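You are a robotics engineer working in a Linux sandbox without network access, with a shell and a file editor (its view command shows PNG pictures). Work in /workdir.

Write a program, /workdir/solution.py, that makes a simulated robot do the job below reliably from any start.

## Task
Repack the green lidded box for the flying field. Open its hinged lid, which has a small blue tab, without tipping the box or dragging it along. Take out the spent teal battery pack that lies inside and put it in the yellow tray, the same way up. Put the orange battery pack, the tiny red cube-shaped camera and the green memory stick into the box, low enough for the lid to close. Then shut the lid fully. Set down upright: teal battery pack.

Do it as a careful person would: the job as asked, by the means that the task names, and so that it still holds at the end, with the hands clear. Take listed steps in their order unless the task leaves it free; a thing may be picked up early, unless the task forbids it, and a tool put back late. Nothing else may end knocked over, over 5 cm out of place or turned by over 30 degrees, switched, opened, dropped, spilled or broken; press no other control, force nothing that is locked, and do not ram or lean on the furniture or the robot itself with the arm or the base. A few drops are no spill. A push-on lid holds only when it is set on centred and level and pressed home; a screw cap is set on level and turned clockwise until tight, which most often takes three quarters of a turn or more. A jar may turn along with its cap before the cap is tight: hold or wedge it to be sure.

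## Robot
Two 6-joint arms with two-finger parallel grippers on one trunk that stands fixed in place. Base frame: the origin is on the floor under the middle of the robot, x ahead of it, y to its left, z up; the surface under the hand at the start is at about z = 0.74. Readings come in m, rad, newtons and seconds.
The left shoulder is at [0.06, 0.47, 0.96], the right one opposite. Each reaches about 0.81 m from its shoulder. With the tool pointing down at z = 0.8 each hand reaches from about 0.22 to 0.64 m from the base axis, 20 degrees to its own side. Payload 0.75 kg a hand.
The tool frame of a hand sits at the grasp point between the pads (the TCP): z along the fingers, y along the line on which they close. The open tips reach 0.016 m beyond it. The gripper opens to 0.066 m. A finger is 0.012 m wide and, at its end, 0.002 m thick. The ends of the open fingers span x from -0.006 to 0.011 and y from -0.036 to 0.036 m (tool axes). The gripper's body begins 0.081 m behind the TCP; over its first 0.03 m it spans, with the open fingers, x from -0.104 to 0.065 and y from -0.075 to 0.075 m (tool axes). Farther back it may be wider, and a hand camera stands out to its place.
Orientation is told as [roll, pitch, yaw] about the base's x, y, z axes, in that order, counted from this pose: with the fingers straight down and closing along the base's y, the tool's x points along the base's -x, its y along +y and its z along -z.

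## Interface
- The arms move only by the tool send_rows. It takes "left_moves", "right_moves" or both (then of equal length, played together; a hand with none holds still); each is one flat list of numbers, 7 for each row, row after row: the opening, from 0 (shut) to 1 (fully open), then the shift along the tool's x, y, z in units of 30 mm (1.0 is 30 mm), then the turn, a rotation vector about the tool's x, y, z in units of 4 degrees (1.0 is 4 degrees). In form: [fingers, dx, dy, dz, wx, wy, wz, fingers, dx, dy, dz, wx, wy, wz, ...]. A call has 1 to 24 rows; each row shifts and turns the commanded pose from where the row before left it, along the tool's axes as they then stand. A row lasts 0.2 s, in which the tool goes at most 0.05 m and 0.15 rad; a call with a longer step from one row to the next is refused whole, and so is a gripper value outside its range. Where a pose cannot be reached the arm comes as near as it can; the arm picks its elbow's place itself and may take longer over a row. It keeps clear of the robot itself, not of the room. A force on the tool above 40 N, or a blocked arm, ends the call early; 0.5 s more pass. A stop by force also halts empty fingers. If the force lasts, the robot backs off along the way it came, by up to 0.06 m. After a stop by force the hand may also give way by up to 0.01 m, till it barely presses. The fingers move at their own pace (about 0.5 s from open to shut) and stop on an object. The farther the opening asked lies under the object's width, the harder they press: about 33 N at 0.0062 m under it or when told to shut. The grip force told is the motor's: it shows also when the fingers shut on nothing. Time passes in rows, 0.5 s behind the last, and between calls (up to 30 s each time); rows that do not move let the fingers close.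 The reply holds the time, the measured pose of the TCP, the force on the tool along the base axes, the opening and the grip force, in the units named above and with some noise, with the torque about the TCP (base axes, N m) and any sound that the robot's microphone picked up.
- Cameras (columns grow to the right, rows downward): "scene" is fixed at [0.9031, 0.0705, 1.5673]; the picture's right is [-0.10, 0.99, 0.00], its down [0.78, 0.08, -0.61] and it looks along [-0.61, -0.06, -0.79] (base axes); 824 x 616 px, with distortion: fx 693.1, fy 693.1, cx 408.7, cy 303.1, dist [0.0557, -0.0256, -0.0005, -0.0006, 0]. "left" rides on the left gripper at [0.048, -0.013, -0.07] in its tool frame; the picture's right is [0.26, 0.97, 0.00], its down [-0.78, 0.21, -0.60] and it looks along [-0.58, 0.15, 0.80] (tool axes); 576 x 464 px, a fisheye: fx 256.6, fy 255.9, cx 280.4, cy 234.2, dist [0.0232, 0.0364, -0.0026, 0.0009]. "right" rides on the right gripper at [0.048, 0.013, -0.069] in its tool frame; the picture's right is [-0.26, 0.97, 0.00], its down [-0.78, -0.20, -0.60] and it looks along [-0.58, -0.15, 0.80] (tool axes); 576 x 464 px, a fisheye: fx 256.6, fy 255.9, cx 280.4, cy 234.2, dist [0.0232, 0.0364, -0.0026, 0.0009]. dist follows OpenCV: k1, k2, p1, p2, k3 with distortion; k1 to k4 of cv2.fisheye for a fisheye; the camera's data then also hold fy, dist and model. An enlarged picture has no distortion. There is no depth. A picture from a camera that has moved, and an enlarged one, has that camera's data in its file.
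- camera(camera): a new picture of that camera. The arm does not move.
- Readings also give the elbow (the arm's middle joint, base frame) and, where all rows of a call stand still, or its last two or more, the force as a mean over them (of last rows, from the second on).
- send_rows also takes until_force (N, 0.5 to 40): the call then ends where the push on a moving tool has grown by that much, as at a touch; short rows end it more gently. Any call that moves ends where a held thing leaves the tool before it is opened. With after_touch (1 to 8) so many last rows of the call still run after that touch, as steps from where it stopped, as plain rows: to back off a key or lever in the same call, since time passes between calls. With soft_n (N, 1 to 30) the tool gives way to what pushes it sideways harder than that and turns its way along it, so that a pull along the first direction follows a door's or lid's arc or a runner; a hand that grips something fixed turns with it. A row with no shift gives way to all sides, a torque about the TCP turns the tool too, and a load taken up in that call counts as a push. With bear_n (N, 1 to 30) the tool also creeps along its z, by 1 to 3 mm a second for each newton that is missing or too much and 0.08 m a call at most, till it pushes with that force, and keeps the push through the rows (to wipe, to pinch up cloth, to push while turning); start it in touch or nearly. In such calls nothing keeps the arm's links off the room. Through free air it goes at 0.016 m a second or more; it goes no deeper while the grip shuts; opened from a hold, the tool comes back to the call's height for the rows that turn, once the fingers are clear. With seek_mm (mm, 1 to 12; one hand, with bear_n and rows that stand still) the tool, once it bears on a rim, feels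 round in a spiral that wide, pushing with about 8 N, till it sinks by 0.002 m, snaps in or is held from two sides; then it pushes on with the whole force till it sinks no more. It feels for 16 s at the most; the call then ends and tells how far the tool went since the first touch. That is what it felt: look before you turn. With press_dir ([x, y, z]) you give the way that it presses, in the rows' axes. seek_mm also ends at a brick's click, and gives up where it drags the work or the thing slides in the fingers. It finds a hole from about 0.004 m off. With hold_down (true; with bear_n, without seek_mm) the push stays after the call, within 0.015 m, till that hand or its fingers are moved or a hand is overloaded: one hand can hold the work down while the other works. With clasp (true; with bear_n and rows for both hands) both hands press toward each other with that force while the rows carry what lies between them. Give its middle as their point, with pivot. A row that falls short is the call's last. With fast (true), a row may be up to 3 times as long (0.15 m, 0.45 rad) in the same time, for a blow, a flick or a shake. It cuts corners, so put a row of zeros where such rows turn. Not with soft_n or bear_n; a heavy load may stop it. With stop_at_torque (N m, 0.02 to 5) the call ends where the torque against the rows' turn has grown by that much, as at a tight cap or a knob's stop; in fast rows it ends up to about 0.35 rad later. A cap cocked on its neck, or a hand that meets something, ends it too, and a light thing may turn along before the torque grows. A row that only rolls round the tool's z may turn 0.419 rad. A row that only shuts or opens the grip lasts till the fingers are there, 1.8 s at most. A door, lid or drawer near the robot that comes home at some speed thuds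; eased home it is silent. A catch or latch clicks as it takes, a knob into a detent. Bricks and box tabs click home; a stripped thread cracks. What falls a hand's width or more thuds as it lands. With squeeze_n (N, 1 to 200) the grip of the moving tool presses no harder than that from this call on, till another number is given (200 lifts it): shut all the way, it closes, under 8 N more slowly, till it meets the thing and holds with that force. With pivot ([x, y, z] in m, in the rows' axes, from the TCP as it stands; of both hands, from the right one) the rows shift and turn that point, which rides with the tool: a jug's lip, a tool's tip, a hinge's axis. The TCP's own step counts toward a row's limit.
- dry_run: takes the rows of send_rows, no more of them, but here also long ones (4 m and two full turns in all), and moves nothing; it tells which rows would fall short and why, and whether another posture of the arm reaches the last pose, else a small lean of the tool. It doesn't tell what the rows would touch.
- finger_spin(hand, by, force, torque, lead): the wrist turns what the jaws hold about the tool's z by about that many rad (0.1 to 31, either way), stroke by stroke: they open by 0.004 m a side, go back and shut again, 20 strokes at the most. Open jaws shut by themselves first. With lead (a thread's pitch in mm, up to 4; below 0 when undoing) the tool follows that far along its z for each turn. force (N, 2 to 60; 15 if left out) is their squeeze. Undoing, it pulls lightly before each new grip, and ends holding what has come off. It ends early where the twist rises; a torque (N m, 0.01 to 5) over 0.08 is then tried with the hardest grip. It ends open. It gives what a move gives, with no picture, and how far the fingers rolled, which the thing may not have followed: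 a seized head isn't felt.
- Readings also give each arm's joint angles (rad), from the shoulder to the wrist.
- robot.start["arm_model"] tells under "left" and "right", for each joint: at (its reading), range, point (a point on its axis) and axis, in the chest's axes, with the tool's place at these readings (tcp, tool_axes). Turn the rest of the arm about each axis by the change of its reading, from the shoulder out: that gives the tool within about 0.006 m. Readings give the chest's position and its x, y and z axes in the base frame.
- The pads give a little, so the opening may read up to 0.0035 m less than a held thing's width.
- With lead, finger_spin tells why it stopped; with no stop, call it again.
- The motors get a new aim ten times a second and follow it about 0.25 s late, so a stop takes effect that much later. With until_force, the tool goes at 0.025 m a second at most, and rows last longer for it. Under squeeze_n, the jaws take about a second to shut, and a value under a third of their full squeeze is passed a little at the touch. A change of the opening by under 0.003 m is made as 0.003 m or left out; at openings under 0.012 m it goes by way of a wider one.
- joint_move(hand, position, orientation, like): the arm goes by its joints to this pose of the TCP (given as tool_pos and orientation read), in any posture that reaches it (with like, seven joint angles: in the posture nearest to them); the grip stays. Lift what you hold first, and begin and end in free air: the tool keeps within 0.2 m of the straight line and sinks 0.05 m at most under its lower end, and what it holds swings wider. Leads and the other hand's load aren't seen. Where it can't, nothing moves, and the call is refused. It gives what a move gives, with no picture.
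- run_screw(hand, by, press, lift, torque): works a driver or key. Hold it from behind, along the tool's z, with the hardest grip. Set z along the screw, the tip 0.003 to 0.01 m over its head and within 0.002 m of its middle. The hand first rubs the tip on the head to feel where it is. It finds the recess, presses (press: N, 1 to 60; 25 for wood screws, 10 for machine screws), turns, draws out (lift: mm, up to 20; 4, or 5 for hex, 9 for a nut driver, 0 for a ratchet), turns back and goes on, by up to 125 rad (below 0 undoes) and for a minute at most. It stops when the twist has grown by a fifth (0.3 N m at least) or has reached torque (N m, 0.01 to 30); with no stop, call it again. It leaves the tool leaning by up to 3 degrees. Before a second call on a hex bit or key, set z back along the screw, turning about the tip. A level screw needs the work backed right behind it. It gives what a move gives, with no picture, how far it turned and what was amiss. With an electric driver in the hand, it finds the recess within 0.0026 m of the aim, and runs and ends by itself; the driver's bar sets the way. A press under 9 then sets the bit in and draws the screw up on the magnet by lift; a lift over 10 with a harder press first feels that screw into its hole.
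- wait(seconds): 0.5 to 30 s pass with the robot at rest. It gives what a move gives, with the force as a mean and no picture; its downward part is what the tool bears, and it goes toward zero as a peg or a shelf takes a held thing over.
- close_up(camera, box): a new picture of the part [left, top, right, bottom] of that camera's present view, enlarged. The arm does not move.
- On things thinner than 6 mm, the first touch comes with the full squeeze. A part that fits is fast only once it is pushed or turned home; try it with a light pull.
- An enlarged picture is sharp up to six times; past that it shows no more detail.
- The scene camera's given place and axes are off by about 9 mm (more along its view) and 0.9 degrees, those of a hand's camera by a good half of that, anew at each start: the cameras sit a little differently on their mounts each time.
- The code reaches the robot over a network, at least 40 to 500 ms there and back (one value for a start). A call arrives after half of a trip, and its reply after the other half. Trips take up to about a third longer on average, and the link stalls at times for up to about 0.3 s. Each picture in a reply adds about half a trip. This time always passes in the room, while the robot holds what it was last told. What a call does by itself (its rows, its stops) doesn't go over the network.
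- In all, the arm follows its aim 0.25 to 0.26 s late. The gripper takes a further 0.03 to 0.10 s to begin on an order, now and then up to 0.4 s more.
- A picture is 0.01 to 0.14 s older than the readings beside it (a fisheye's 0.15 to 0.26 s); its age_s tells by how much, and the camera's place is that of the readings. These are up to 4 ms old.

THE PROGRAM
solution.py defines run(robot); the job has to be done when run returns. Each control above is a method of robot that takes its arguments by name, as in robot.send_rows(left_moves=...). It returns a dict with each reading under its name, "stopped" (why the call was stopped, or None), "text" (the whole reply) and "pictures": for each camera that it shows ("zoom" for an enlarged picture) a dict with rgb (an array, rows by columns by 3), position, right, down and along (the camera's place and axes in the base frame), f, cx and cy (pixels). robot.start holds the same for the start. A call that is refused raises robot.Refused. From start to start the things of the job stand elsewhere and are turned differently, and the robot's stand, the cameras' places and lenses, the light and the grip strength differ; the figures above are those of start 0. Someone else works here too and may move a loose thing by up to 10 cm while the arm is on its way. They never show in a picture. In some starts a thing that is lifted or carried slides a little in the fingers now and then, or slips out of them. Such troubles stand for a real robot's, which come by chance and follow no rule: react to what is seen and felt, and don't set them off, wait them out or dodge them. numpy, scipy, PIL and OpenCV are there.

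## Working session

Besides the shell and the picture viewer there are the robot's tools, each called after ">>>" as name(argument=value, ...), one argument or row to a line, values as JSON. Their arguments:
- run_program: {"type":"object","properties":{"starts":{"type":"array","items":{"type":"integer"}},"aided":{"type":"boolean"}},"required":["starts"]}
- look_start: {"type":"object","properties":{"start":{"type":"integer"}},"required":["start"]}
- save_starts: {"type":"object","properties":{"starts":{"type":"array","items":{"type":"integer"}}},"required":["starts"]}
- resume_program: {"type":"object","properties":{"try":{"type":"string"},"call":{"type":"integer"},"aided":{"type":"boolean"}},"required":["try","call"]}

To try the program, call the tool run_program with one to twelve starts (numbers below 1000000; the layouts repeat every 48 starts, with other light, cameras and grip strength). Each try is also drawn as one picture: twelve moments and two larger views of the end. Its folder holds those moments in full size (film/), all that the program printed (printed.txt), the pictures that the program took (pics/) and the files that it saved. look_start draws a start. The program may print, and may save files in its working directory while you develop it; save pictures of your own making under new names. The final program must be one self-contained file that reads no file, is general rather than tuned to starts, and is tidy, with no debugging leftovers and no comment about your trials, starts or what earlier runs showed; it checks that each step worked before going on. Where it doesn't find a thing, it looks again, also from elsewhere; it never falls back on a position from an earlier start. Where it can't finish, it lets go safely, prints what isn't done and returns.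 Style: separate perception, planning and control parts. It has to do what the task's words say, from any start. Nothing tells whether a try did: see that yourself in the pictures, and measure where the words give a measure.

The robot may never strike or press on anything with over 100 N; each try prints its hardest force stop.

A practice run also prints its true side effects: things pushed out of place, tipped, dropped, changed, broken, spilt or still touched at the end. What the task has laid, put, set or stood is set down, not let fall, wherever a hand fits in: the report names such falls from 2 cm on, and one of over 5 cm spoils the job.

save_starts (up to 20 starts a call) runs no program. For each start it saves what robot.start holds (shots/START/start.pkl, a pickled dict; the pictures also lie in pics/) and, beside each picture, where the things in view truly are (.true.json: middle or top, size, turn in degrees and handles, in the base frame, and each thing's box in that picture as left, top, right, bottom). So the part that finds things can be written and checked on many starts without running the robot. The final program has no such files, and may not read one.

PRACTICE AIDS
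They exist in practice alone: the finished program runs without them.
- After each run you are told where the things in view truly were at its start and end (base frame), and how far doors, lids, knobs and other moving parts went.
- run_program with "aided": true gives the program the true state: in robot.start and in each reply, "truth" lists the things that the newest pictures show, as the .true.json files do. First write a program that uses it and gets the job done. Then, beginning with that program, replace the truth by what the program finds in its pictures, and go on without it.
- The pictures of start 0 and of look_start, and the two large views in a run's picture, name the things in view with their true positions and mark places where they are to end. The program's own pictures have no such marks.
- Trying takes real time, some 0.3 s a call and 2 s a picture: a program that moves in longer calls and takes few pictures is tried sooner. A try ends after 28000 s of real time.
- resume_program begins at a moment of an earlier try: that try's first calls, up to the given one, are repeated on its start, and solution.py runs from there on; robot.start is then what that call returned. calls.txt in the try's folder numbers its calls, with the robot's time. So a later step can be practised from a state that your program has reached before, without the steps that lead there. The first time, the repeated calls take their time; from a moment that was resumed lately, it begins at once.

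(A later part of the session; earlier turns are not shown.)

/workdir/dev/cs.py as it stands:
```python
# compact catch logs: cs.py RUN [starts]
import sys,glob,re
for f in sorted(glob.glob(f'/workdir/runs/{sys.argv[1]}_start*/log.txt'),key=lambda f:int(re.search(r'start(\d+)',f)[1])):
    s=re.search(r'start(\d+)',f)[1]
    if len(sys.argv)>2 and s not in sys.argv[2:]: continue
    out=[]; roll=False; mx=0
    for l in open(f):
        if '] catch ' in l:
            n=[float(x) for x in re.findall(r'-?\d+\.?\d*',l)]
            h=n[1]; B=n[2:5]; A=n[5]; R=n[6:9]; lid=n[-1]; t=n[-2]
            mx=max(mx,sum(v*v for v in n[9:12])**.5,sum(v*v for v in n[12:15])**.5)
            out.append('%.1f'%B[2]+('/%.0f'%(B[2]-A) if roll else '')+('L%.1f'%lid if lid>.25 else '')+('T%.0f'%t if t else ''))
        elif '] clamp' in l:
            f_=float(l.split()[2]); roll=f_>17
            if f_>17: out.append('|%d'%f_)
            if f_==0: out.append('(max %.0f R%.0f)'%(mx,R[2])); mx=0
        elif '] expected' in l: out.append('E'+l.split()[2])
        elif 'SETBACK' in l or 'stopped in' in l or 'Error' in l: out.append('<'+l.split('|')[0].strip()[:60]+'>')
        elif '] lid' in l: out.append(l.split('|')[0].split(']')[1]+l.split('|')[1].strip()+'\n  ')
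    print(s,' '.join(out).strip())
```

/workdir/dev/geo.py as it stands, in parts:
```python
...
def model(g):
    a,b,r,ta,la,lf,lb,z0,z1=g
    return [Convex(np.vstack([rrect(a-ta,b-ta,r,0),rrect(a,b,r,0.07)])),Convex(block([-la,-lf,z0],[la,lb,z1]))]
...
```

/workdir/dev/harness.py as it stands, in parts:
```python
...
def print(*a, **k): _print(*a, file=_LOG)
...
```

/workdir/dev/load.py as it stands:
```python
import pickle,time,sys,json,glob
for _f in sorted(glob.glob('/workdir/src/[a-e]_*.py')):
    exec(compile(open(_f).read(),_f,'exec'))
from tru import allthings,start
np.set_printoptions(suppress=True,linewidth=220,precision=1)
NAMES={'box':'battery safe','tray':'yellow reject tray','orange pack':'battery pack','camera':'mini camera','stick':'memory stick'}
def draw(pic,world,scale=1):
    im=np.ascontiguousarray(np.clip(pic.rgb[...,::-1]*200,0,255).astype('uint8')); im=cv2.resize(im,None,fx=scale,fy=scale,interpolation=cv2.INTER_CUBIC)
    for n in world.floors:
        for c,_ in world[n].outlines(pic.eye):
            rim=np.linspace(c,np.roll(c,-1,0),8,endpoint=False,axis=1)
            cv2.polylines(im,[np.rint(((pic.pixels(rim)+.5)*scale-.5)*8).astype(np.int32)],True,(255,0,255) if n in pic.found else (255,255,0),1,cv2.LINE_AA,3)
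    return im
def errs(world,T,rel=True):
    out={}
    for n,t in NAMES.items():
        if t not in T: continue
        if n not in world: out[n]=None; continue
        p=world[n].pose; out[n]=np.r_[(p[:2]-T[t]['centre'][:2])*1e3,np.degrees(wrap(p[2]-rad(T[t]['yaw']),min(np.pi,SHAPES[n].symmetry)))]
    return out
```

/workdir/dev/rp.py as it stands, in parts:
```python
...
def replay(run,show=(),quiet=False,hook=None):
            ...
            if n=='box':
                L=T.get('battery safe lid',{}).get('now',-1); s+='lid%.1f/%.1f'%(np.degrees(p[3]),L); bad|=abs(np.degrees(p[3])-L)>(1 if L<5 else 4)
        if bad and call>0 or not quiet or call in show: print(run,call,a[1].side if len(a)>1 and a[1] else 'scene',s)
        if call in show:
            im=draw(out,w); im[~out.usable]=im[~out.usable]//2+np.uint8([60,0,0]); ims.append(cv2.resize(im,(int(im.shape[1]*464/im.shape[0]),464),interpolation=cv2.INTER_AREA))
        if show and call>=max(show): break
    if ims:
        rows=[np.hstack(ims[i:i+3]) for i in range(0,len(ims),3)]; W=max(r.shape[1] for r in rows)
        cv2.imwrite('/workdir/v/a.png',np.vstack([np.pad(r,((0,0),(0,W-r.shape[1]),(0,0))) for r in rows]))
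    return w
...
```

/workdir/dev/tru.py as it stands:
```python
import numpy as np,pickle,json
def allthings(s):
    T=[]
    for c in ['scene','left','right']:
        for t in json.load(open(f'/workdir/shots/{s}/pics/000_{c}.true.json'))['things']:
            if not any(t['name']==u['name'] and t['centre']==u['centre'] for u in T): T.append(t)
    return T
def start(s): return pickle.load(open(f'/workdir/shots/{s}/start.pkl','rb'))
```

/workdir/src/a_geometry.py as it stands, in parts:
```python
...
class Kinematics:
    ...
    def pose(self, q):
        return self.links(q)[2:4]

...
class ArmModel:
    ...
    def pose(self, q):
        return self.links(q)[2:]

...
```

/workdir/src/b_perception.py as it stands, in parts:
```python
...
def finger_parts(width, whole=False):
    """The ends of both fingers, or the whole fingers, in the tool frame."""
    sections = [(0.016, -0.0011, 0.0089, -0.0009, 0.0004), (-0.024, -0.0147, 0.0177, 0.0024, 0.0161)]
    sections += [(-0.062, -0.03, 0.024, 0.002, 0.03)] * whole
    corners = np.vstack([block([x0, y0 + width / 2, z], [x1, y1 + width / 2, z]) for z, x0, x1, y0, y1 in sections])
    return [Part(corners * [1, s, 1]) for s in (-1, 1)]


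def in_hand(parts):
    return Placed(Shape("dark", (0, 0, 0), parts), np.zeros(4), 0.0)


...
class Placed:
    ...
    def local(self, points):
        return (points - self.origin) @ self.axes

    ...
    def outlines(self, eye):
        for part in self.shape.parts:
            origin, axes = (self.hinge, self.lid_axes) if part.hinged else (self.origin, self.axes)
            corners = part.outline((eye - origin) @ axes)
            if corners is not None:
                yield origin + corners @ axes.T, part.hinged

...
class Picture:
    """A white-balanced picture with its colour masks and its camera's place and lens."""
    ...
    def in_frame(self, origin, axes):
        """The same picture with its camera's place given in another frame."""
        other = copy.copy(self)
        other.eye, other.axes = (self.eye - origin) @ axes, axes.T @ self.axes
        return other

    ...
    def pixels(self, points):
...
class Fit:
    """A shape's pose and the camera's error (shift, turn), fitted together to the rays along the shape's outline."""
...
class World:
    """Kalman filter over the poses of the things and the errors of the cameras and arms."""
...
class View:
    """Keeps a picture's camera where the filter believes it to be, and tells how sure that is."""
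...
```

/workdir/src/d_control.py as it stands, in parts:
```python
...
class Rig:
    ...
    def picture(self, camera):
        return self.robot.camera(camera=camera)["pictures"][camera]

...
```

>>> run_program(
  starts=[1,2,6,7,8,9,10,17,24,25,28,37],
  aided=true,
)

```text
start 1: the program ran to its end; ended at 97 s after 66 calls; force stops 0; side effects: none; picture: runs/032_start1/film.png
truly, at the start (base frame, m): battery safe lid middle [0.46, 0.087, 0.813], turned to -0.0 degrees (shut 0.0, open 115.0); yellow reject tray middle [0.386, -0.188, 0.75], turned 122.0 degrees; battery pack middle [0.288, 0.023, 0.759], turned -96.0 degrees; battery safe middle [0.46, 0.088, 0.775], turned 0.0 degrees; mini camera middle [0.286, 0.145, 0.749], turned -13.0 degrees; memory stick middle [0.241, 0.275, 0.744], turned 145.0 degrees; capacitor middle [0.279, 0.332, 0.751], turned 45.0 degrees; paper cup middle [0.401, 0.395, 0.786], turned 133.0 degrees
truly, at the end (base frame, m): battery safe lid middle [0.46, 0.086, 0.817], turned to 2.6 degrees (shut 0.0, open 115.0); battery pack middle [0.46, 0.086, 0.766], turned 0.0 degrees; yellow reject tray middle [0.386, -0.188, 0.75], turned 122.0 degrees; battery pack middle [0.288, 0.023, 0.759], turned -96.0 degrees; battery safe middle [0.46, 0.086, 0.775], turned 0.0 degrees; mini camera middle [0.286, 0.145, 0.749], turned -13.0 degrees; memory stick middle [0.241, 0.275, 0.744], turned 145.0 degrees; capacitor middle [0.279, 0.332, 0.751], turned 45.0 degrees; paper cup middle [0.401, 0.395, 0.786], turned 133.0 degrees; wire reel middle [0.668, 0.266, 0.753], turned -49.0 degrees; capacitor middle [0.337, 0.453, 0.751], turned 96.0 degrees; half-built quadcopter middle [0.563, 0.484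, 0.758], turned 63.0 degrees; speed controller middle [0.444, 0.618, 0.743], turned 31.0 degrees
truly, parts that move: battery safe lid turns from 0 (shut) to 115 (open) degrees: -0 at the start, -0 to 3 on the way, 2.6 at the end

start 2: the program ran to its end; ended at 88 s after 66 calls; force stops 0; side effects: none; picture: runs/032_start2/film.png
truly, at the start (base frame, m): battery safe lid middle [0.51, 0.01, 0.813], turned to -0.0 degrees (shut 0.0, open 115.0); yellow reject tray middle [0.327, -0.278, 0.75], turned -40.0 degrees; battery pack middle [0.344, -0.017, 0.759], turned 84.0 degrees; battery safe middle [0.51, 0.011, 0.775], turned 0.0 degrees; mini camera middle [0.287, 0.193, 0.749], turned 115.0 degrees; memory stick middle [0.302, 0.078, 0.744], turned -24.0 degrees; capacitor middle [0.329, 0.232, 0.751], turned 45.0 degrees; paper cup middle [0.451, 0.295, 0.786], turned 133.0 degrees; capacitor middle [0.387, 0.353, 0.751], turned 96.0 degrees
truly, at the end (base frame, m): battery safe lid middle [0.51, 0.009, 0.817], turned to 2.6 degrees (shut 0.0, open 115.0); battery pack middle [0.51, 0.01, 0.766], turned 0.0 degrees; yellow reject tray middle [0.327, -0.278, 0.75], turned -40.0 degrees; battery pack middle [0.344, -0.017, 0.759], turned 84.0 degrees; battery safe middle [0.51, 0.01, 0.775], turned 0.0 degrees; mini camera middle [0.287, 0.193, 0.749], turned 115.0 degrees; memory stick middle [0.302, 0.078, 0.744], turned -24.0 degrees; paper cup middle [0.451, 0.295, 0.786], turned 133.0 degrees; capacitor middle [0.329, 0.232, 0.751], turned 45.0 degrees; wire reel middle [0.718, 0.189, 0.753], turned -49.0 degrees; capacitor middle [0.387, 0.353, 0.751], turned 96.0 degrees; half-built quadcopter middle [0.613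, 0.384, 0.758], turned 63.0 degrees; speed controller middle [0.494, 0.518, 0.743], turned 31.0 degrees
truly, parts that move: battery safe lid turns from 0 (shut) to 115 (open) degrees: -0 at the start, -0 to 3.3 on the way, 2.6 at the end

start 6: the program ran to its end; ended at 121 s after 106 calls; force stops 0; side effects: none; picture: runs/032_start6/film.png
truly, at the start (base frame, m): battery safe lid middle [0.495, -0.001, 0.813], turned to -0.0 degrees (shut 0.0, open 115.0); yellow reject tray middle [0.342, -0.204, 0.75], turned 154.0 degrees; battery pack middle [0.28, -0.07, 0.759], turned 92.0 degrees; battery safe middle [0.495, 0.0, 0.775], turned 0.0 degrees; mini camera middle [0.344, 0.134, 0.749], turned -88.0 degrees; memory stick middle [0.33, -0.014, 0.744], turned 92.0 degrees; capacitor middle [0.279, 0.332, 0.751], turned 45.0 degrees; paper cup middle [0.401, 0.395, 0.786], turned 133.0 degrees
truly, at the end (base frame, m): battery safe lid middle [0.494, -0.002, 0.817], turned to 2.6 degrees (shut 0.0, open 115.0); yellow reject tray middle [0.342, -0.204, 0.75], turned 154.0 degrees; battery pack middle [0.28, -0.07, 0.759], turned 92.0 degrees; battery safe middle [0.494, -0.002, 0.775], turned -1.0 degrees; mini camera middle [0.344, 0.134, 0.749], turned -88.0 degrees; memory stick middle [0.33, -0.014, 0.744], turned 92.0 degrees; wire reel middle [0.703, 0.179, 0.753], turned -49.0 degrees; capacitor middle [0.279, 0.332, 0.751], turned 45.0 degrees; paper cup middle [0.401, 0.395, 0.786], turned 133.0 degrees; half-built quadcopter middle [0.563, 0.484, 0.758], turned 63.0 degrees
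truly, parts that move: battery safe lid turns from 0 (shut) to 115 (open) degrees: -0 at the start, -0 to 3.2 on the way, 2.6 at the end

start 7: the program ran to its end; ended at 90 s after 70 calls; force stops 0; side effects: none; picture: runs/032_start7/film.png
truly, at the start (base frame, m): battery safe lid middle [0.498, -0.001, 0.813], turned to -0.0 degrees (shut 0.0, open 115.0); yellow reject tray middle [0.423, -0.228, 0.75], turned -54.0 degrees; battery pack middle [0.281, -0.141, 0.759], turned -59.0 degrees; battery safe middle [0.498, 0.0, 0.775], turned 0.0 degrees; mini camera middle [0.337, 0.248, 0.749], turned 16.0 degrees; memory stick middle [0.298, 0.109, 0.744], turned -56.0 degrees; capacitor middle [0.279, 0.332, 0.751], turned 45.0 degrees; paper cup middle [0.401, 0.395, 0.786], turned 133.0 degrees
truly, at the end (base frame, m): battery safe lid middle [0.498, -0.001, 0.817], turned to 2.6 degrees (shut 0.0, open 115.0); yellow reject tray middle [0.423, -0.228, 0.75], turned -54.0 degrees; battery pack middle [0.281, -0.141, 0.759], turned -59.0 degrees; battery safe middle [0.498, 0.0, 0.775], turned 0.0 degrees; mini camera middle [0.337, 0.248, 0.749], turned 16.0 degrees; memory stick middle [0.298, 0.109, 0.744], turned -56.0 degrees; wire reel middle [0.707, 0.179, 0.753], turned -49.0 degrees; capacitor middle [0.279, 0.332, 0.751], turned 45.0 degrees; paper cup middle [0.401, 0.395, 0.786], turned 133.0 degrees; half-built quadcopter middle [0.563, 0.484, 0.758], turned 63.0 degrees
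truly, parts that move: battery safe lid turns from 0 (shut) to 115 (open) degrees: -0 at the start, -0 to 3.3 on the way, 2.6 at the end

start 8: the program ran to its end; ended at 97 s after 66 calls; force stops 0; side effects: none; picture: runs/032_start8/film.png
truly, at the start (base frame, m): battery safe lid middle [0.543, -0.051, 0.813], turned to -0.0 degrees (shut 0.0, open 115.0); yellow reject tray middle [0.495, -0.272, 0.75], turned -108.0 degrees; battery pack middle [0.336, -0.097, 0.759], turned -51.0 degrees; battery safe middle [0.543, -0.05, 0.775], turned 0.0 degrees; mini camera middle [0.325, 0.044, 0.749], turned -21.0 degrees; memory stick middle [0.251, 0.02, 0.744], turned -55.0 degrees; capacitor middle [0.279, 0.282, 0.751], turned 45.0 degrees; paper cup middle [0.401, 0.345, 0.786], turned 133.0 degrees
truly, at the end (base frame, m): battery safe lid middle [0.543, -0.052, 0.817], turned to 2.6 degrees (shut 0.0, open 115.0); battery pack middle [0.543, -0.052, 0.766], turned 0.0 degrees; yellow reject tray middle [0.495, -0.272, 0.75], turned -108.0 degrees; battery pack middle [0.336, -0.097, 0.759], turned -51.0 degrees; battery safe middle [0.543, -0.052, 0.775], turned 0.0 degrees; mini camera middle [0.325, 0.044, 0.749], turned -21.0 degrees; memory stick middle [0.251, 0.02, 0.744], turned -55.0 degrees; wire reel middle [0.751, 0.129, 0.753], turned -49.0 degrees; paper cup middle [0.401, 0.345, 0.786], turned 133.0 degrees; capacitor middle [0.279, 0.282, 0.751], turned 45.0 degrees; half-built quadcopter middle [0.563, 0.434, 0.758], turned 63.0 degrees; capacitor middle [0.337, 0.403, 0.751], turned 96.0 degrees
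truly, parts that move: battery safe lid turns from 0 (shut) to 115 (open) degrees: -0 at the start, -0 to 3.3 on the way, 2.6 at the end

start 9: the program ran to its end; ended at 83 s after 62 calls; force stops 0; side effects: none; picture: runs/032_start9/film.png
truly, at the start (base frame, m): battery safe lid middle [0.46, 0.08, 0.813], turned to -0.0 degrees (shut 0.0, open 115.0); yellow reject tray middle [0.32, -0.148, 0.75], turned 86.0 degrees; battery pack middle [0.303, 0.034, 0.759], turned 87.0 degrees; battery safe middle [0.46, 0.081, 0.775], turned 0.0 degrees; mini camera middle [0.306, 0.213, 0.749], turned -132.0 degrees; memory stick middle [0.263, 0.259, 0.744], turned -85.0 degrees; capacitor middle [0.279, 0.332, 0.751], turned 45.0 degrees; paper cup middle [0.401, 0.395, 0.786], turned 133.0 degrees
truly, at the end (base frame, m): battery safe lid middle [0.459, 0.079, 0.817], turned to 2.6 degrees (shut 0.0, open 115.0); battery pack middle [0.459, 0.08, 0.766], turned 0.0 degrees; yellow reject tray middle [0.32, -0.148, 0.75], turned 86.0 degrees; battery pack middle [0.303, 0.034, 0.759], turned 87.0 degrees; battery safe middle [0.459, 0.08, 0.775], turned 0.0 degrees; mini camera middle [0.306, 0.213, 0.749], turned -132.0 degrees; memory stick middle [0.263, 0.259, 0.744], turned -85.0 degrees; capacitor middle [0.279, 0.332, 0.751], turned 45.0 degrees; paper cup middle [0.401, 0.395, 0.786], turned 133.0 degrees; wire reel middle [0.668, 0.26, 0.753], turned -49.0 degrees; capacitor middle [0.337, 0.453, 0.751], turned 96.0 degrees; half-built quadcopter middle [0.563, 0.484, 0.758], turned 63.0 degrees; speed controller middle [0.444, 0.618, 0.743], turned 31.0 degrees
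truly, parts that move: battery safe lid turns from 0 (shut) to 115 (open) degrees: -0 at the start, -0 to 3.3 on the way, 2.6 at the end

start 10: the program ran to its end; ended at 90 s after 68 calls; force stops 0; side effects: none; picture: runs/032_start10/film.png
truly, at the start (base frame, m): battery safe lid middle [0.562, -0.051, 0.813], turned to -0.0 degrees (shut 0.0, open 115.0); yellow reject tray middle [0.402, -0.248, 0.75], turned 88.0 degrees; battery pack middle [0.315, -0.07, 0.759], turned 20.0 degrees; battery safe middle [0.562, -0.05, 0.775], turned 0.0 degrees; mini camera middle [0.296, 0.207, 0.749], turned -93.0 degrees; memory stick middle [0.316, -0.125, 0.744], turned 172.0 degrees; capacitor middle [0.279, 0.282, 0.751], turned 45.0 degrees; paper cup middle [0.401, 0.345, 0.786], turned 133.0 degrees
truly, at the end (base frame, m): battery safe lid middle [0.562, -0.052, 0.817], turned to 2.6 degrees (shut 0.0, open 115.0); battery pack middle [0.562, -0.051, 0.766], turned 1.0 degrees; yellow reject tray middle [0.402, -0.248, 0.75], turned 88.0 degrees; battery pack middle [0.315, -0.07, 0.759], turned 20.0 degrees; battery safe middle [0.562, -0.051, 0.775], turned 1.0 degrees; mini camera middle [0.296, 0.207, 0.749], turned -93.0 degrees; memory stick middle [0.316, -0.125, 0.744], turned 172.0 degrees; wire reel middle [0.77, 0.129, 0.753], turned -49.0 degrees; paper cup middle [0.401, 0.345, 0.786], turned 133.0 degrees; capacitor middle [0.279, 0.282, 0.751], turned 45.0 degrees; half-built quadcopter middle [0.563, 0.434, 0.758], turned 63.0 degrees; capacitor middle [0.337, 0.403, 0.751], turned 96.0 degrees
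truly, parts that move: battery safe lid turns from 0 (shut) to 115 (open) degrees: -0 at the start, -0 to 3.3 on the way, 2.6 at the end

start 17: the program ran to its end; ended at 93 s after 69 calls; force stops 0; side effects: none; picture: runs/032_start17/film.png
truly, at the start (base frame, m): battery safe lid middle [0.606, -0.051, 0.813], turned to -0.0 degrees (shut 0.0, open 115.0); yellow reject tray middle [0.325, -0.197, 0.75], turned -101.0 degrees; battery pack middle [0.482, -0.185, 0.759], turned -74.0 degrees; battery safe middle [0.606, -0.05, 0.775], turned 0.0 degrees; mini camera middle [0.326, -0.02, 0.749], turned -72.0 degrees; memory stick middle [0.41, 0.048, 0.744], turned -144.0 degrees; power lead middle [0.339, 0.612, 0.744], turned -82.0 degrees; speed controller middle [0.444, 0.568, 0.743], turned 31.0 degrees; power lead middle [0.584, 0.65, 0.744], turned -26.0 degrees; capacitor middle [0.337, 0.403, 0.751], turned 96.0 degrees; paper cup middle [0.401, 0.345, 0.786], turned 133.0 degrees
truly, at the end (base frame, m): battery safe lid middle [0.609, -0.054, 0.817], turned to 2.6 degrees (shut 0.0, open 115.0); battery pack middle [0.608, -0.054, 0.766], turned 0.0 degrees; yellow reject tray middle [0.325, -0.197, 0.75], turned -101.0 degrees; battery pack middle [0.482, -0.185, 0.759], turned -74.0 degrees; battery safe middle [0.609, -0.054, 0.775], turned 0.0 degrees; mini camera middle [0.326, -0.02, 0.749], turned -72.0 degrees; memory stick middle [0.41, 0.048, 0.744], turned -144.0 degrees; wire reel middle [0.814, 0.129, 0.753], turned -49.0 degrees; paper cup middle [0.401, 0.345, 0.786], turned 133.0 degrees; capacitor middle [0.279, 0.282, 0.751], turned 45.0 degrees; half-built quadcopter middle [0.563, 0.434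, 0.758], turned 63.0 degrees; capacitor middle [0.337, 0.403, 0.751], turned 96.0 degrees
truly, parts that move: battery safe lid turns from 0 (shut) to 115 (open) degrees: -0 at the start, -0 to 4.7 on the way, 2.6 at the end

start 24: the program ran to its end; ended at 124 s after 111 calls; force stops 0; side effects: none; picture: runs/032_start24/film.png
truly, at the start (base frame, m): battery safe lid middle [0.581, -0.101, 0.813], turned to -0.0 degrees (shut 0.0, open 115.0); yellow reject tray middle [0.355, -0.307, 0.75], turned -87.0 degrees; battery pack middle [0.405, -0.176, 0.759], turned 55.0 degrees; battery safe middle [0.581, -0.1, 0.775], turned 0.0 degrees; mini camera middle [0.32, 0.155, 0.749], turned 174.0 degrees; memory stick middle [0.517, 0.009, 0.744], turned 6.0 degrees; capacitor middle [0.229, 0.232, 0.751], turned 45.0 degrees; paper cup middle [0.351, 0.295, 0.786], turned 133.0 degrees; capacitor middle [0.287, 0.353, 0.751], turned 96.0 degrees
truly, at the end (base frame, m): battery safe lid middle [0.58, -0.102, 0.817], turned to 2.6 degrees (shut 0.0, open 115.0); battery pack middle [0.58, -0.101, 0.766], turned 0.0 degrees; yellow reject tray middle [0.355, -0.307, 0.75], turned -87.0 degrees; battery pack middle [0.405, -0.176, 0.759], turned 55.0 degrees; battery safe middle [0.58, -0.101, 0.775], turned -1.0 degrees; mini camera middle [0.32, 0.155, 0.749], turned 174.0 degrees; memory stick middle [0.517, 0.009, 0.744], turned 6.0 degrees; wire reel middle [0.79, 0.079, 0.753], turned -49.0 degrees; paper cup middle [0.351, 0.295, 0.786], turned 133.0 degrees; half-built quadcopter middle [0.513, 0.384, 0.758], turned 63.0 degrees; capacitor middle [0.229, 0.232, 0.751], turned 45.0 degrees; capacitor middle [0.287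, 0.353, 0.751], turned 96.0 degrees
truly, parts that move: battery safe lid turns from 0 (shut) to 115 (open) degrees: -0 at the start, -0 to 3.3 on the way, 2.6 at the end

start 25: the program ran to its end; ended at 104 s after 62 calls; force stops 0; side effects: none; picture: runs/032_start25/film.png
truly, at the start (base frame, m): battery safe lid middle [0.596, -0.051, 0.813], turned to -0.0 degrees (shut 0.0, open 115.0); yellow reject tray middle [0.539, -0.274, 0.75], turned 159.0 degrees; battery pack middle [0.443, -0.15, 0.759], turned 93.0 degrees; battery safe middle [0.596, -0.05, 0.775], turned 0.0 degrees; mini camera middle [0.282, 0.137, 0.749], turned -161.0 degrees; memory stick middle [0.294, -0.07, 0.744], turned 20.0 degrees; capacitor middle [0.279, 0.282, 0.751], turned 45.0 degrees; paper cup middle [0.401, 0.345, 0.786], turned 133.0 degrees
truly, at the end (base frame, m): battery safe lid middle [0.596, -0.052, 0.817], turned to 2.6 degrees (shut 0.0, open 115.0); battery pack middle [0.596, -0.052, 0.766], turned 1.0 degrees; yellow reject tray middle [0.539, -0.274, 0.75], turned 159.0 degrees; battery pack middle [0.443, -0.15, 0.759], turned 93.0 degrees; battery safe middle [0.596, -0.051, 0.775], turned 1.0 degrees; mini camera middle [0.282, 0.137, 0.749], turned -161.0 degrees; memory stick middle [0.294, -0.07, 0.744], turned 20.0 degrees; wire reel middle [0.804, 0.129, 0.753], turned -49.0 degrees; paper cup middle [0.401, 0.345, 0.786], turned 133.0 degrees; capacitor middle [0.279, 0.282, 0.751], turned 45.0 degrees; half-built quadcopter middle [0.563, 0.434, 0.758], turned 63.0 degrees; capacitor middle [0.337, 0.403, 0.751], turned 96.0 degrees
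truly, parts that move: battery safe lid turns from 0 (shut) to 115 (open) degrees: -0 at the start, -0 to 3 on the way, 2.6 at the end

start 28: the program ran to its end; ended at 133 s after 102 calls; force stops 0; side effects: none; picture: runs/032_start28/film.png
truly, at the start (base frame, m): battery safe lid middle [0.593, -0.101, 0.813], turned to -0.0 degrees (shut 0.0, open 115.0); yellow reject tray middle [0.528, -0.304, 0.75], turned 152.0 degrees; battery pack middle [0.3, -0.068, 0.759], turned -165.0 degrees; battery safe middle [0.593, -0.1, 0.775], turned 0.0 degrees; mini camera middle [0.284, 0.098, 0.749], turned -72.0 degrees; memory stick middle [0.301, 0.014, 0.744], turned 158.0 degrees; capacitor middle [0.229, 0.232, 0.751], turned 45.0 degrees; paper cup middle [0.351, 0.295, 0.786], turned 133.0 degrees; capacitor middle [0.287, 0.353, 0.751], turned 96.0 degrees
truly, at the end (base frame, m): battery safe lid middle [0.593, -0.107, 0.813], turned to -0.0 degrees (shut 0.0, open 115.0); yellow reject tray middle [0.528, -0.304, 0.75], turned 152.0 degrees; battery pack middle [0.3, -0.068, 0.759], turned -165.0 degrees; battery safe middle [0.593, -0.107, 0.775], turned 1.0 degrees; mini camera middle [0.284, 0.098, 0.749], turned -72.0 degrees; memory stick middle [0.301, 0.014, 0.744], turned 158.0 degrees; wire reel middle [0.802, 0.079, 0.753], turned -49.0 degrees; paper cup middle [0.351, 0.295, 0.786], turned 133.0 degrees; half-built quadcopter middle [0.513, 0.384, 0.758], turned 63.0 degrees; capacitor middle [0.229, 0.232, 0.751], turned 45.0 degrees
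truly, parts that move: battery safe lid turns from 0 (shut) to 115 (open) degrees: -0 at the start, -0 to 0.1 on the way, -0 at the end

start 37: the program ran to its end; ended at 106 s after 75 calls; force stops 0; side effects: none; picture: runs/032_start37/film.png
truly, at the start (base frame, m): battery safe lid middle [0.603, -0.051, 0.813], turned to -0.0 degrees (shut 0.0, open 115.0); yellow reject tray middle [0.311, -0.261, 0.75], turned 120.0 degrees; battery pack middle [0.36, -0.105, 0.759], turned -96.0 degrees; battery safe middle [0.603, -0.05, 0.775], turned 0.0 degrees; mini camera middle [0.293, 0.152, 0.749], turned 145.0 degrees; memory stick middle [0.337, 0.064, 0.744], turned -154.0 degrees; capacitor middle [0.279, 0.282, 0.751], turned 45.0 degrees; paper cup middle [0.401, 0.345, 0.786], turned 133.0 degrees
truly, at the end (base frame, m): battery safe lid middle [0.602, -0.056, 0.817], turned to 2.6 degrees (shut 0.0, open 115.0); battery pack middle [0.602, -0.055, 0.766], turned 0.0 degrees; yellow reject tray middle [0.311, -0.261, 0.75], turned 120.0 degrees; battery pack middle [0.36, -0.105, 0.759], turned -96.0 degrees; battery safe middle [0.602, -0.055, 0.775], turned 0.0 degrees; mini camera middle [0.293, 0.152, 0.749], turned 145.0 degrees; memory stick middle [0.337, 0.064, 0.744], turned -154.0 degrees; wire reel middle [0.811, 0.129, 0.753], turned -49.0 degrees; paper cup middle [0.401, 0.345, 0.786], turned 133.0 degrees; capacitor middle [0.279, 0.282, 0.751], turned 45.0 degrees; half-built quadcopter middle [0.563, 0.434, 0.758], turned 63.0 degrees; capacitor middle [0.337, 0.403, 0.751], turned 96.0 degrees
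truly, parts that move: battery safe lid turns from 0 (shut) to 115 (open) degrees: -0 at the start, -0 to 3.2 on the way, 2.6 at the end
```

```bash
cd /workdir && python dev/cs.py 032
```

```text
1 62.0 61.1 61.6 E69.7 62.3 62.5 62.6 62.8 63.0 62.9 63.1 63.3 64.5 65.5 65.6 |25 65.3/14 64.9/13 64.8/11 64.9/10 64.7/9 64.6/7L0.5 64.6/5L1.2 64.7/3L2.8 64.5/1L2.7 64.4L2.8 (max 25 R61) 64.7L3.0  lid 2.6 0.11 box [ 0. -2.  0.] y0 t0 lid 2.6
2 61.1 61.9 62.1 E70.1 62.2 62.3 62.4 62.4 62.6 62.7 63.3 63.4 64.7 66.3 67.0 68.7 70.4 |25 69.8/13 69.5/12 69.6/11 69.5/10 69.6/8 69.4/7 69.3/6L0.7 69.1/3L3.3 69.2/1L2.9 69.3L2.7 (max 28 R61) 69.4L2.6  lid 2.6 0.11 box [ 0. -1.  0.] y0 t0 lid 2.6
6 60.3 60.1 60.9 E73.8 61.3 61.4 61.6 61.8 62.8 62.9 63.7 66.5 68.6 70.0 71.4T1 73.8T2 |25 72.8/13T1 68.4/12 68.5 (max 26 R61) 69.0  lid 0.0 0.11 box [-1. -2.  0.] y-1 t0 lid -0.0
   60.7 60.4 60.5 E71.1 62.0 62.2 62.3 62.5 62.8 64.0 65.4 67.4 67.4 |25 67.3/14 67.0/13 66.9/11 66.8/10 66.7/8 66.7/8 66.7/6L0.8 66.6/3L3.2 66.8/1L2.7 66.9L2.6 (max 30 R61) 66.6L2.6  lid 2.6 0.11 box [-1. -3.  0.] y-1 t0 lid 2.6
7 60.7 61.2 61.3 E70.1 61.7 62.1 62.3 62.5 62.7 62.7 62.9 63.2 64.8 65.7 67.0 66.9 |25 66.9/14 66.5/12 66.6/11 66.3/9 66.2/8 66.1/7 66.0/5L0.7 65.7/3L3.3 65.7/1L2.7 65.9L2.6 (max 32 R60) 66.3L2.7  lid 2.6 0.11 box [0. 0. 0.] y0 t0 lid 2.6
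8 61.4 61.5 61.3 E68.4 61.9 61.9 62.1 62.4 62.7 62.9 63.6 64.1 65.2 66.3 66.5 |25 65.9/14 65.9/13 66.0/11 65.9/10 66.1/8 66.2/7 66.1/6 65.8/5 65.9/3L0.9 66.5/-0L3.3 66.4L2.8 (max 33 R61) 66.5L2.9  lid 2.6 0.11 box [ 0. -2.  0.] y0 t0 lid 2.6
9 60.6 60.8 61.0 E69.2 61.8 62.6 63.5 64.9 65.7 66.5 68.4 68.9 69.0 |25 68.9/14 68.5/13 68.5/11 68.6/9 68.6/8 68.6/7 68.4/6 68.2/4L0.4 68.2/2L1.1 68.4/-0L3.3 68.6L2.9 (max 31 R61) 68.6L2.9  lid 2.6 0.11 box [-1. -1.  0.] y0 t0 lid 2.6
10 60.8 62.0 62.2 E69.6 62.6 62.8 63.0 63.2 62.6 64.3 64.7 65.9 66.9 68.0 69.8 71.4 71.3 |25 71.1/14 70.8/12 70.9/11 70.8/10 70.7/8 71.0/7 70.9/6 70.9/5 70.6/3L0.9 71.0/-0L3.3 70.6L2.8 (max 28 R62) 71.1L2.9  lid 2.6 0.11 box [ 0. -1.  0.] y1 t0 lid 2.6
17 61.2 62.3 62.7 E66.3 63.1 63.3 63.5 62.8 62.3 62.5 62.8 63.0 64.1 65.8 71.0L3.3 71.9L2.6 72.0L2.7 |25 71.7/15L2.5 71.3/14L2.5 71.4/12L2.5 71.4/10L2.5 71.5/9L2.5 71.6/7L2.7 71.9/5L3.3 71.8/4L4.0 72.0/2L4.7 72.1L4.7 (max 35 R65) 71.0L4.5  lid 2.6 0.11 box [ 3. -3.  0.] y0 t0 lid 2.6
24 61.7 61.6 61.7 E67.4 61.3 63.9 64.8 65.4 66.8 67.2 68.5 68.7 |25 68.8/14 62.4/13 59.4 (max 27 R57) 59.7  lid 0.0 0.11 box [ 0. -1.  0.] y0 t0 lid -0.0
   61.3 60.0 60.3 E67.4 60.4 60.6 60.6 60.7 60.8 61.0 61.9 63.3 64.4 65.3 67.1 68.9 70.1 |25 70.3/14 70.1/13 70.3/11 70.1/9 70.0/8 69.9/7L0.3 69.9/6L0.7 69.9/3L3.3 69.6/1L2.8 70.0L2.7 (max 30 R60) 70.0L2.7  lid 2.6 0.11 box [-1. -1.  0.] y-1 t0 lid 2.6
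25 61.6 62.9 64.5 E66.0 66.0 66.2 66.5 |25 65.5/11 65.5/10 65.6/9 65.1/8 65.1/7 65.0/6L0.5 65.2/5L1.1 65.3/2L3.0 65.2/1L2.6 65.7L2.7 (max 32 R66) 65.6L2.7  lid 2.6 0.11 box [ 0. -1.  0.] y1 t0 lid 2.6
28 60.1 61.4 61.8 E64.1 62.1 62.2 62.4 62.4 62.6 63.0 64.0 64.2 64.5 65.2 67.8T1 68.4T2 72.7T3 |25 72.1/14T3 63.7/13 63.9 (max 33 R55) 63.7  lid 0.0 0.11 box [ 0. -2.  0.] y0 t0 lid -0.0
   61.7 62.0 62.2 E64.8 62.3 62.5 62.6 62.8 62.8 63.1 63.4 64.3 64.5 65.0 65.7T1 68.0T1 71.5T2 |25 70.7/12T2 64.3/11 64.3 (max 35 R59) 64.4  lid 0.0 0.11 box [ 0. -5.  0.] y1 t0 lid -0.0
37 62.5 64.4 63.4 E67.5 62.8 62.8 62.6 62.7 63.0 63.2 62.9 63.5 64.0 64.6 66.4 68.9 69.0 |25 68.8/14 68.3/12 68.6/11 68.5/9 68.5/8 68.5/7 68.5/6 68.1/4L0.6 68.5/2L1.3 68.7/-0L3.2 68.8L2.7 (max 35 R64) 68.7L2.8  lid 2.6 0.11 box [-1. -2.  0.] y0 t0 lid 2.6
```

```bash
cd /workdir/dev && export OMP_NUM_THREADS=1 && cat > seam.py <<'EOF'
import rp,sys,io,contextlib
from rp import *
out=[]
def sh(self,data,model,q,tip):
    box=self['box']; pic=View(self,Picture(data),model,q).picture.in_frame(box.origin,box.axes)
    p,t=model.pose(q); B=box.local(p+t@tip)
    out.append((S,data,pic.eye,pic.axes,B,box.local(p),box.axes.T@t,tip))
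World.seam_height=sh
for S in sys.argv[2:]:
    with contextlib.redirect_stdout(io.StringIO()): replay(f'{sys.argv[1]}_start{S}/',[],quiet=True)
pickle.dump(out,open(f'/tmp/seam{sys.argv[2]}.pkl','wb'))
EOF
(timeout 570 python seam.py 032 1 2 6 7 8 9 & timeout 570 python seam.py 032 10 17 24 25 28 37; wait)
cat > seam2.py <<'EOF'
from load import *
D=pickle.load(open('/tmp/seam1.pkl','rb'))+pickle.load(open('/tmp/seam10.pkl','rb')); ims=[]
for S,data,eye,axes,B,p,t,tip in D:
    pic=Picture(data); pic.eye,pic.axes=eye,axes
    x,z=np.meshgrid(B[0]+np.arange(-0.02,0.065,0.00025),B[2]+np.arange(0.025,-0.025,-0.00025))
    px=pic.pixels(np.c_[x.ravel(),0*x.ravel()+B[1],z.ravel()]).reshape(*x.shape,2).astype('f4')
    im=np.clip(cv2.remap(data['rgb'][...,::-1].copy(),px[...,0],px[...,1],cv2.INTER_CUBIC)*1.6,0,255).astype('uint8')
    cv2.circle(im,(80,100),1,(0,0,255),-1); cv2.putText(im,'%s B%.1f'%(S,B[2]*1e3),(2,14),0,0.5,(0,0,255),1); ims.append(im)
ims+=[ims[0]*0]*(-len(ims)%5)
cv2.imwrite('/workdir/v/a.png',np.vstack([np.hstack(ims[i:i+5]) for i in range(0,len(ims),5)]))
EOF
python seam2.py
```

```text
(no output)
```

View /workdir/v/a.png

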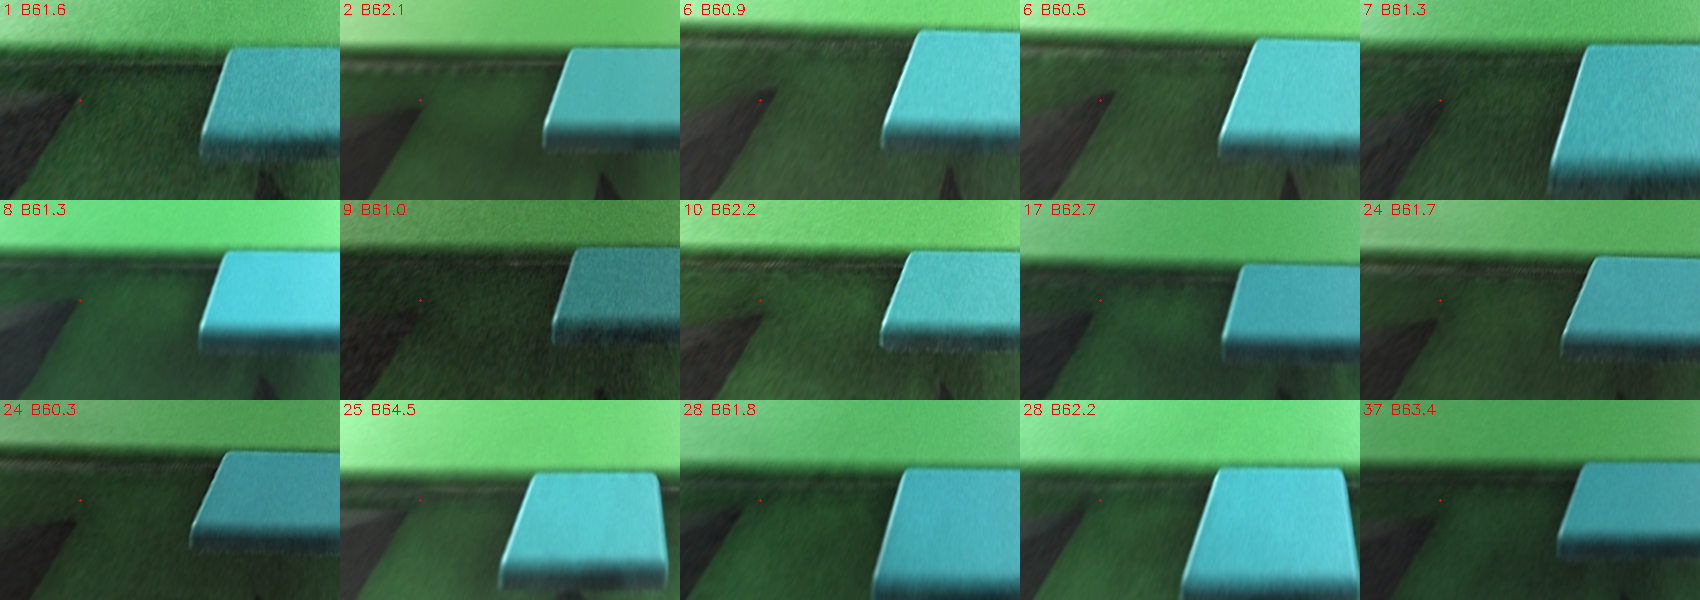

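```bash
cd /workdir/dev && export OMP_NUM_THREADS=1 && cat > fg.py <<'EOF'
import rp,sys,io,contextlib
from rp import *
ims=[]; L=[]
of=World.find_fingers; oF=Fit.__init__
def fi(self,placed,*a):
    oF(self,placed,*a)
    if placed.shape.colour=='dark': L.append('n%d a%.2f s%.0f %s'%(len(a[1]),self.agreement,self.strain,(self.camera*[1e3,1e3,1e3,57,57,57]).round(1)))
Fit.__init__=fi
oo=World.observe
def observe(self,data,model=None,q=None,width=None,held=None):
    L.clear(); pic=oo(self,data,model,q,width,held)
    if model and model.side=='right':
        print(S,'w%.1f'%(width*1e3),L,(model.errors[15:]*[1e3,1e3,1e3,57,57,57]).round(1),file=sys.stderr)
        p=View(self,Picture(data),model,q).picture.in_frame(*model.pose(q))
        im=np.clip(data['rgb'][...,::-1]*1.5,0,255).astype('uint8'); im=cv2.resize(im,None,fx=2,fy=2,interpolation=cv2.INTER_CUBIC)
        for c,_ in in_hand(finger_parts(width)).outlines(p.eye):
            rim=np.linspace(c,np.roll(c,-1,0),8,endpoint=False,axis=1)
            cv2.polylines(im,[np.rint(((p.pixels(rim)+.5)*2-.5)*8).astype(np.int32)],True,(255,0,255),1,cv2.LINE_AA,3)
        ims.append(im[310:530,330:850])
    return pic
World.observe=observe
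for S in sys.argv[2:]:
    n=len(ims)
    with contextlib.redirect_stdout(io.StringIO()): replay(f'{sys.argv[1]}_start{S}/',[],quiet=True)
    del ims[n+6:]
ims+=[ims[0]*0]*(-len(ims)%3)
cv2.imwrite('/workdir/v/a.png',np.vstack([np.hstack(ims[i:i+3]) for i in range(0,len(ims),3)]))
EOF
timeout 570 python fg.py 032 6 24 2>&1 | cut -c1-170
```

```text
6 w66.0 [] [ 0.7  1.9 -3.1  0.   0.1  0.1]
6 w66.0 [] [ 7.7  1.7 -4.5 -0.   0.1  0.1]
6 w66.0 [] [ 9.8  2.5 -3.2  0.  -0.2  0. ]
6 w46.0 [] [12.9  1.9 -4.  -0.1 -0.2  0.1]
6 w46.0 [] [12.3  2.3 -4.1 -0.  -0.2  0. ]
6 w46.0 [] [12.7  2.1 -4.6 -0.1 -0.2  0.1]
6 w46.0 [] [12.8  2.1 -4.6 -0.1 -0.2  0.1]
6 w46.0 [] [12.7  2.6 -4.7 -0.  -0.1  0.1]
6 w46.0 [] [12.6  2.6 -4.9 -0.  -0.2  0.1]
24 w65.9 [] [-0.1  1.1 -1.3  0.   0.1 -0. ]
24 w65.9 [] [ 3.3  5.4 -4.  -0.1  0.1 -0. ]
24 w65.9 [] [ 3.7  6.2 -4.5 -0.   0.1 -0.1]
24 w46.1 [] [ 3.   6.4 -5.7  0.1  0.1 -0.1]
24 w46.1 [] [ 2.3  6.5 -6.   0.2  0.1 -0.1]
24 w46.1 [] [ 2.6  6.7 -6.2  0.2  0.  -0.1]
24 w46.1 [] [ 2.6  6.6 -6.2  0.2  0.  -0.1]
24 w46.1 [] [ 2.4  6.6 -6.1  0.3  0.1 -0.1]
24 w46.1 [] [ 2.9  6.8 -6.4  0.3  0.  -0.1]
```

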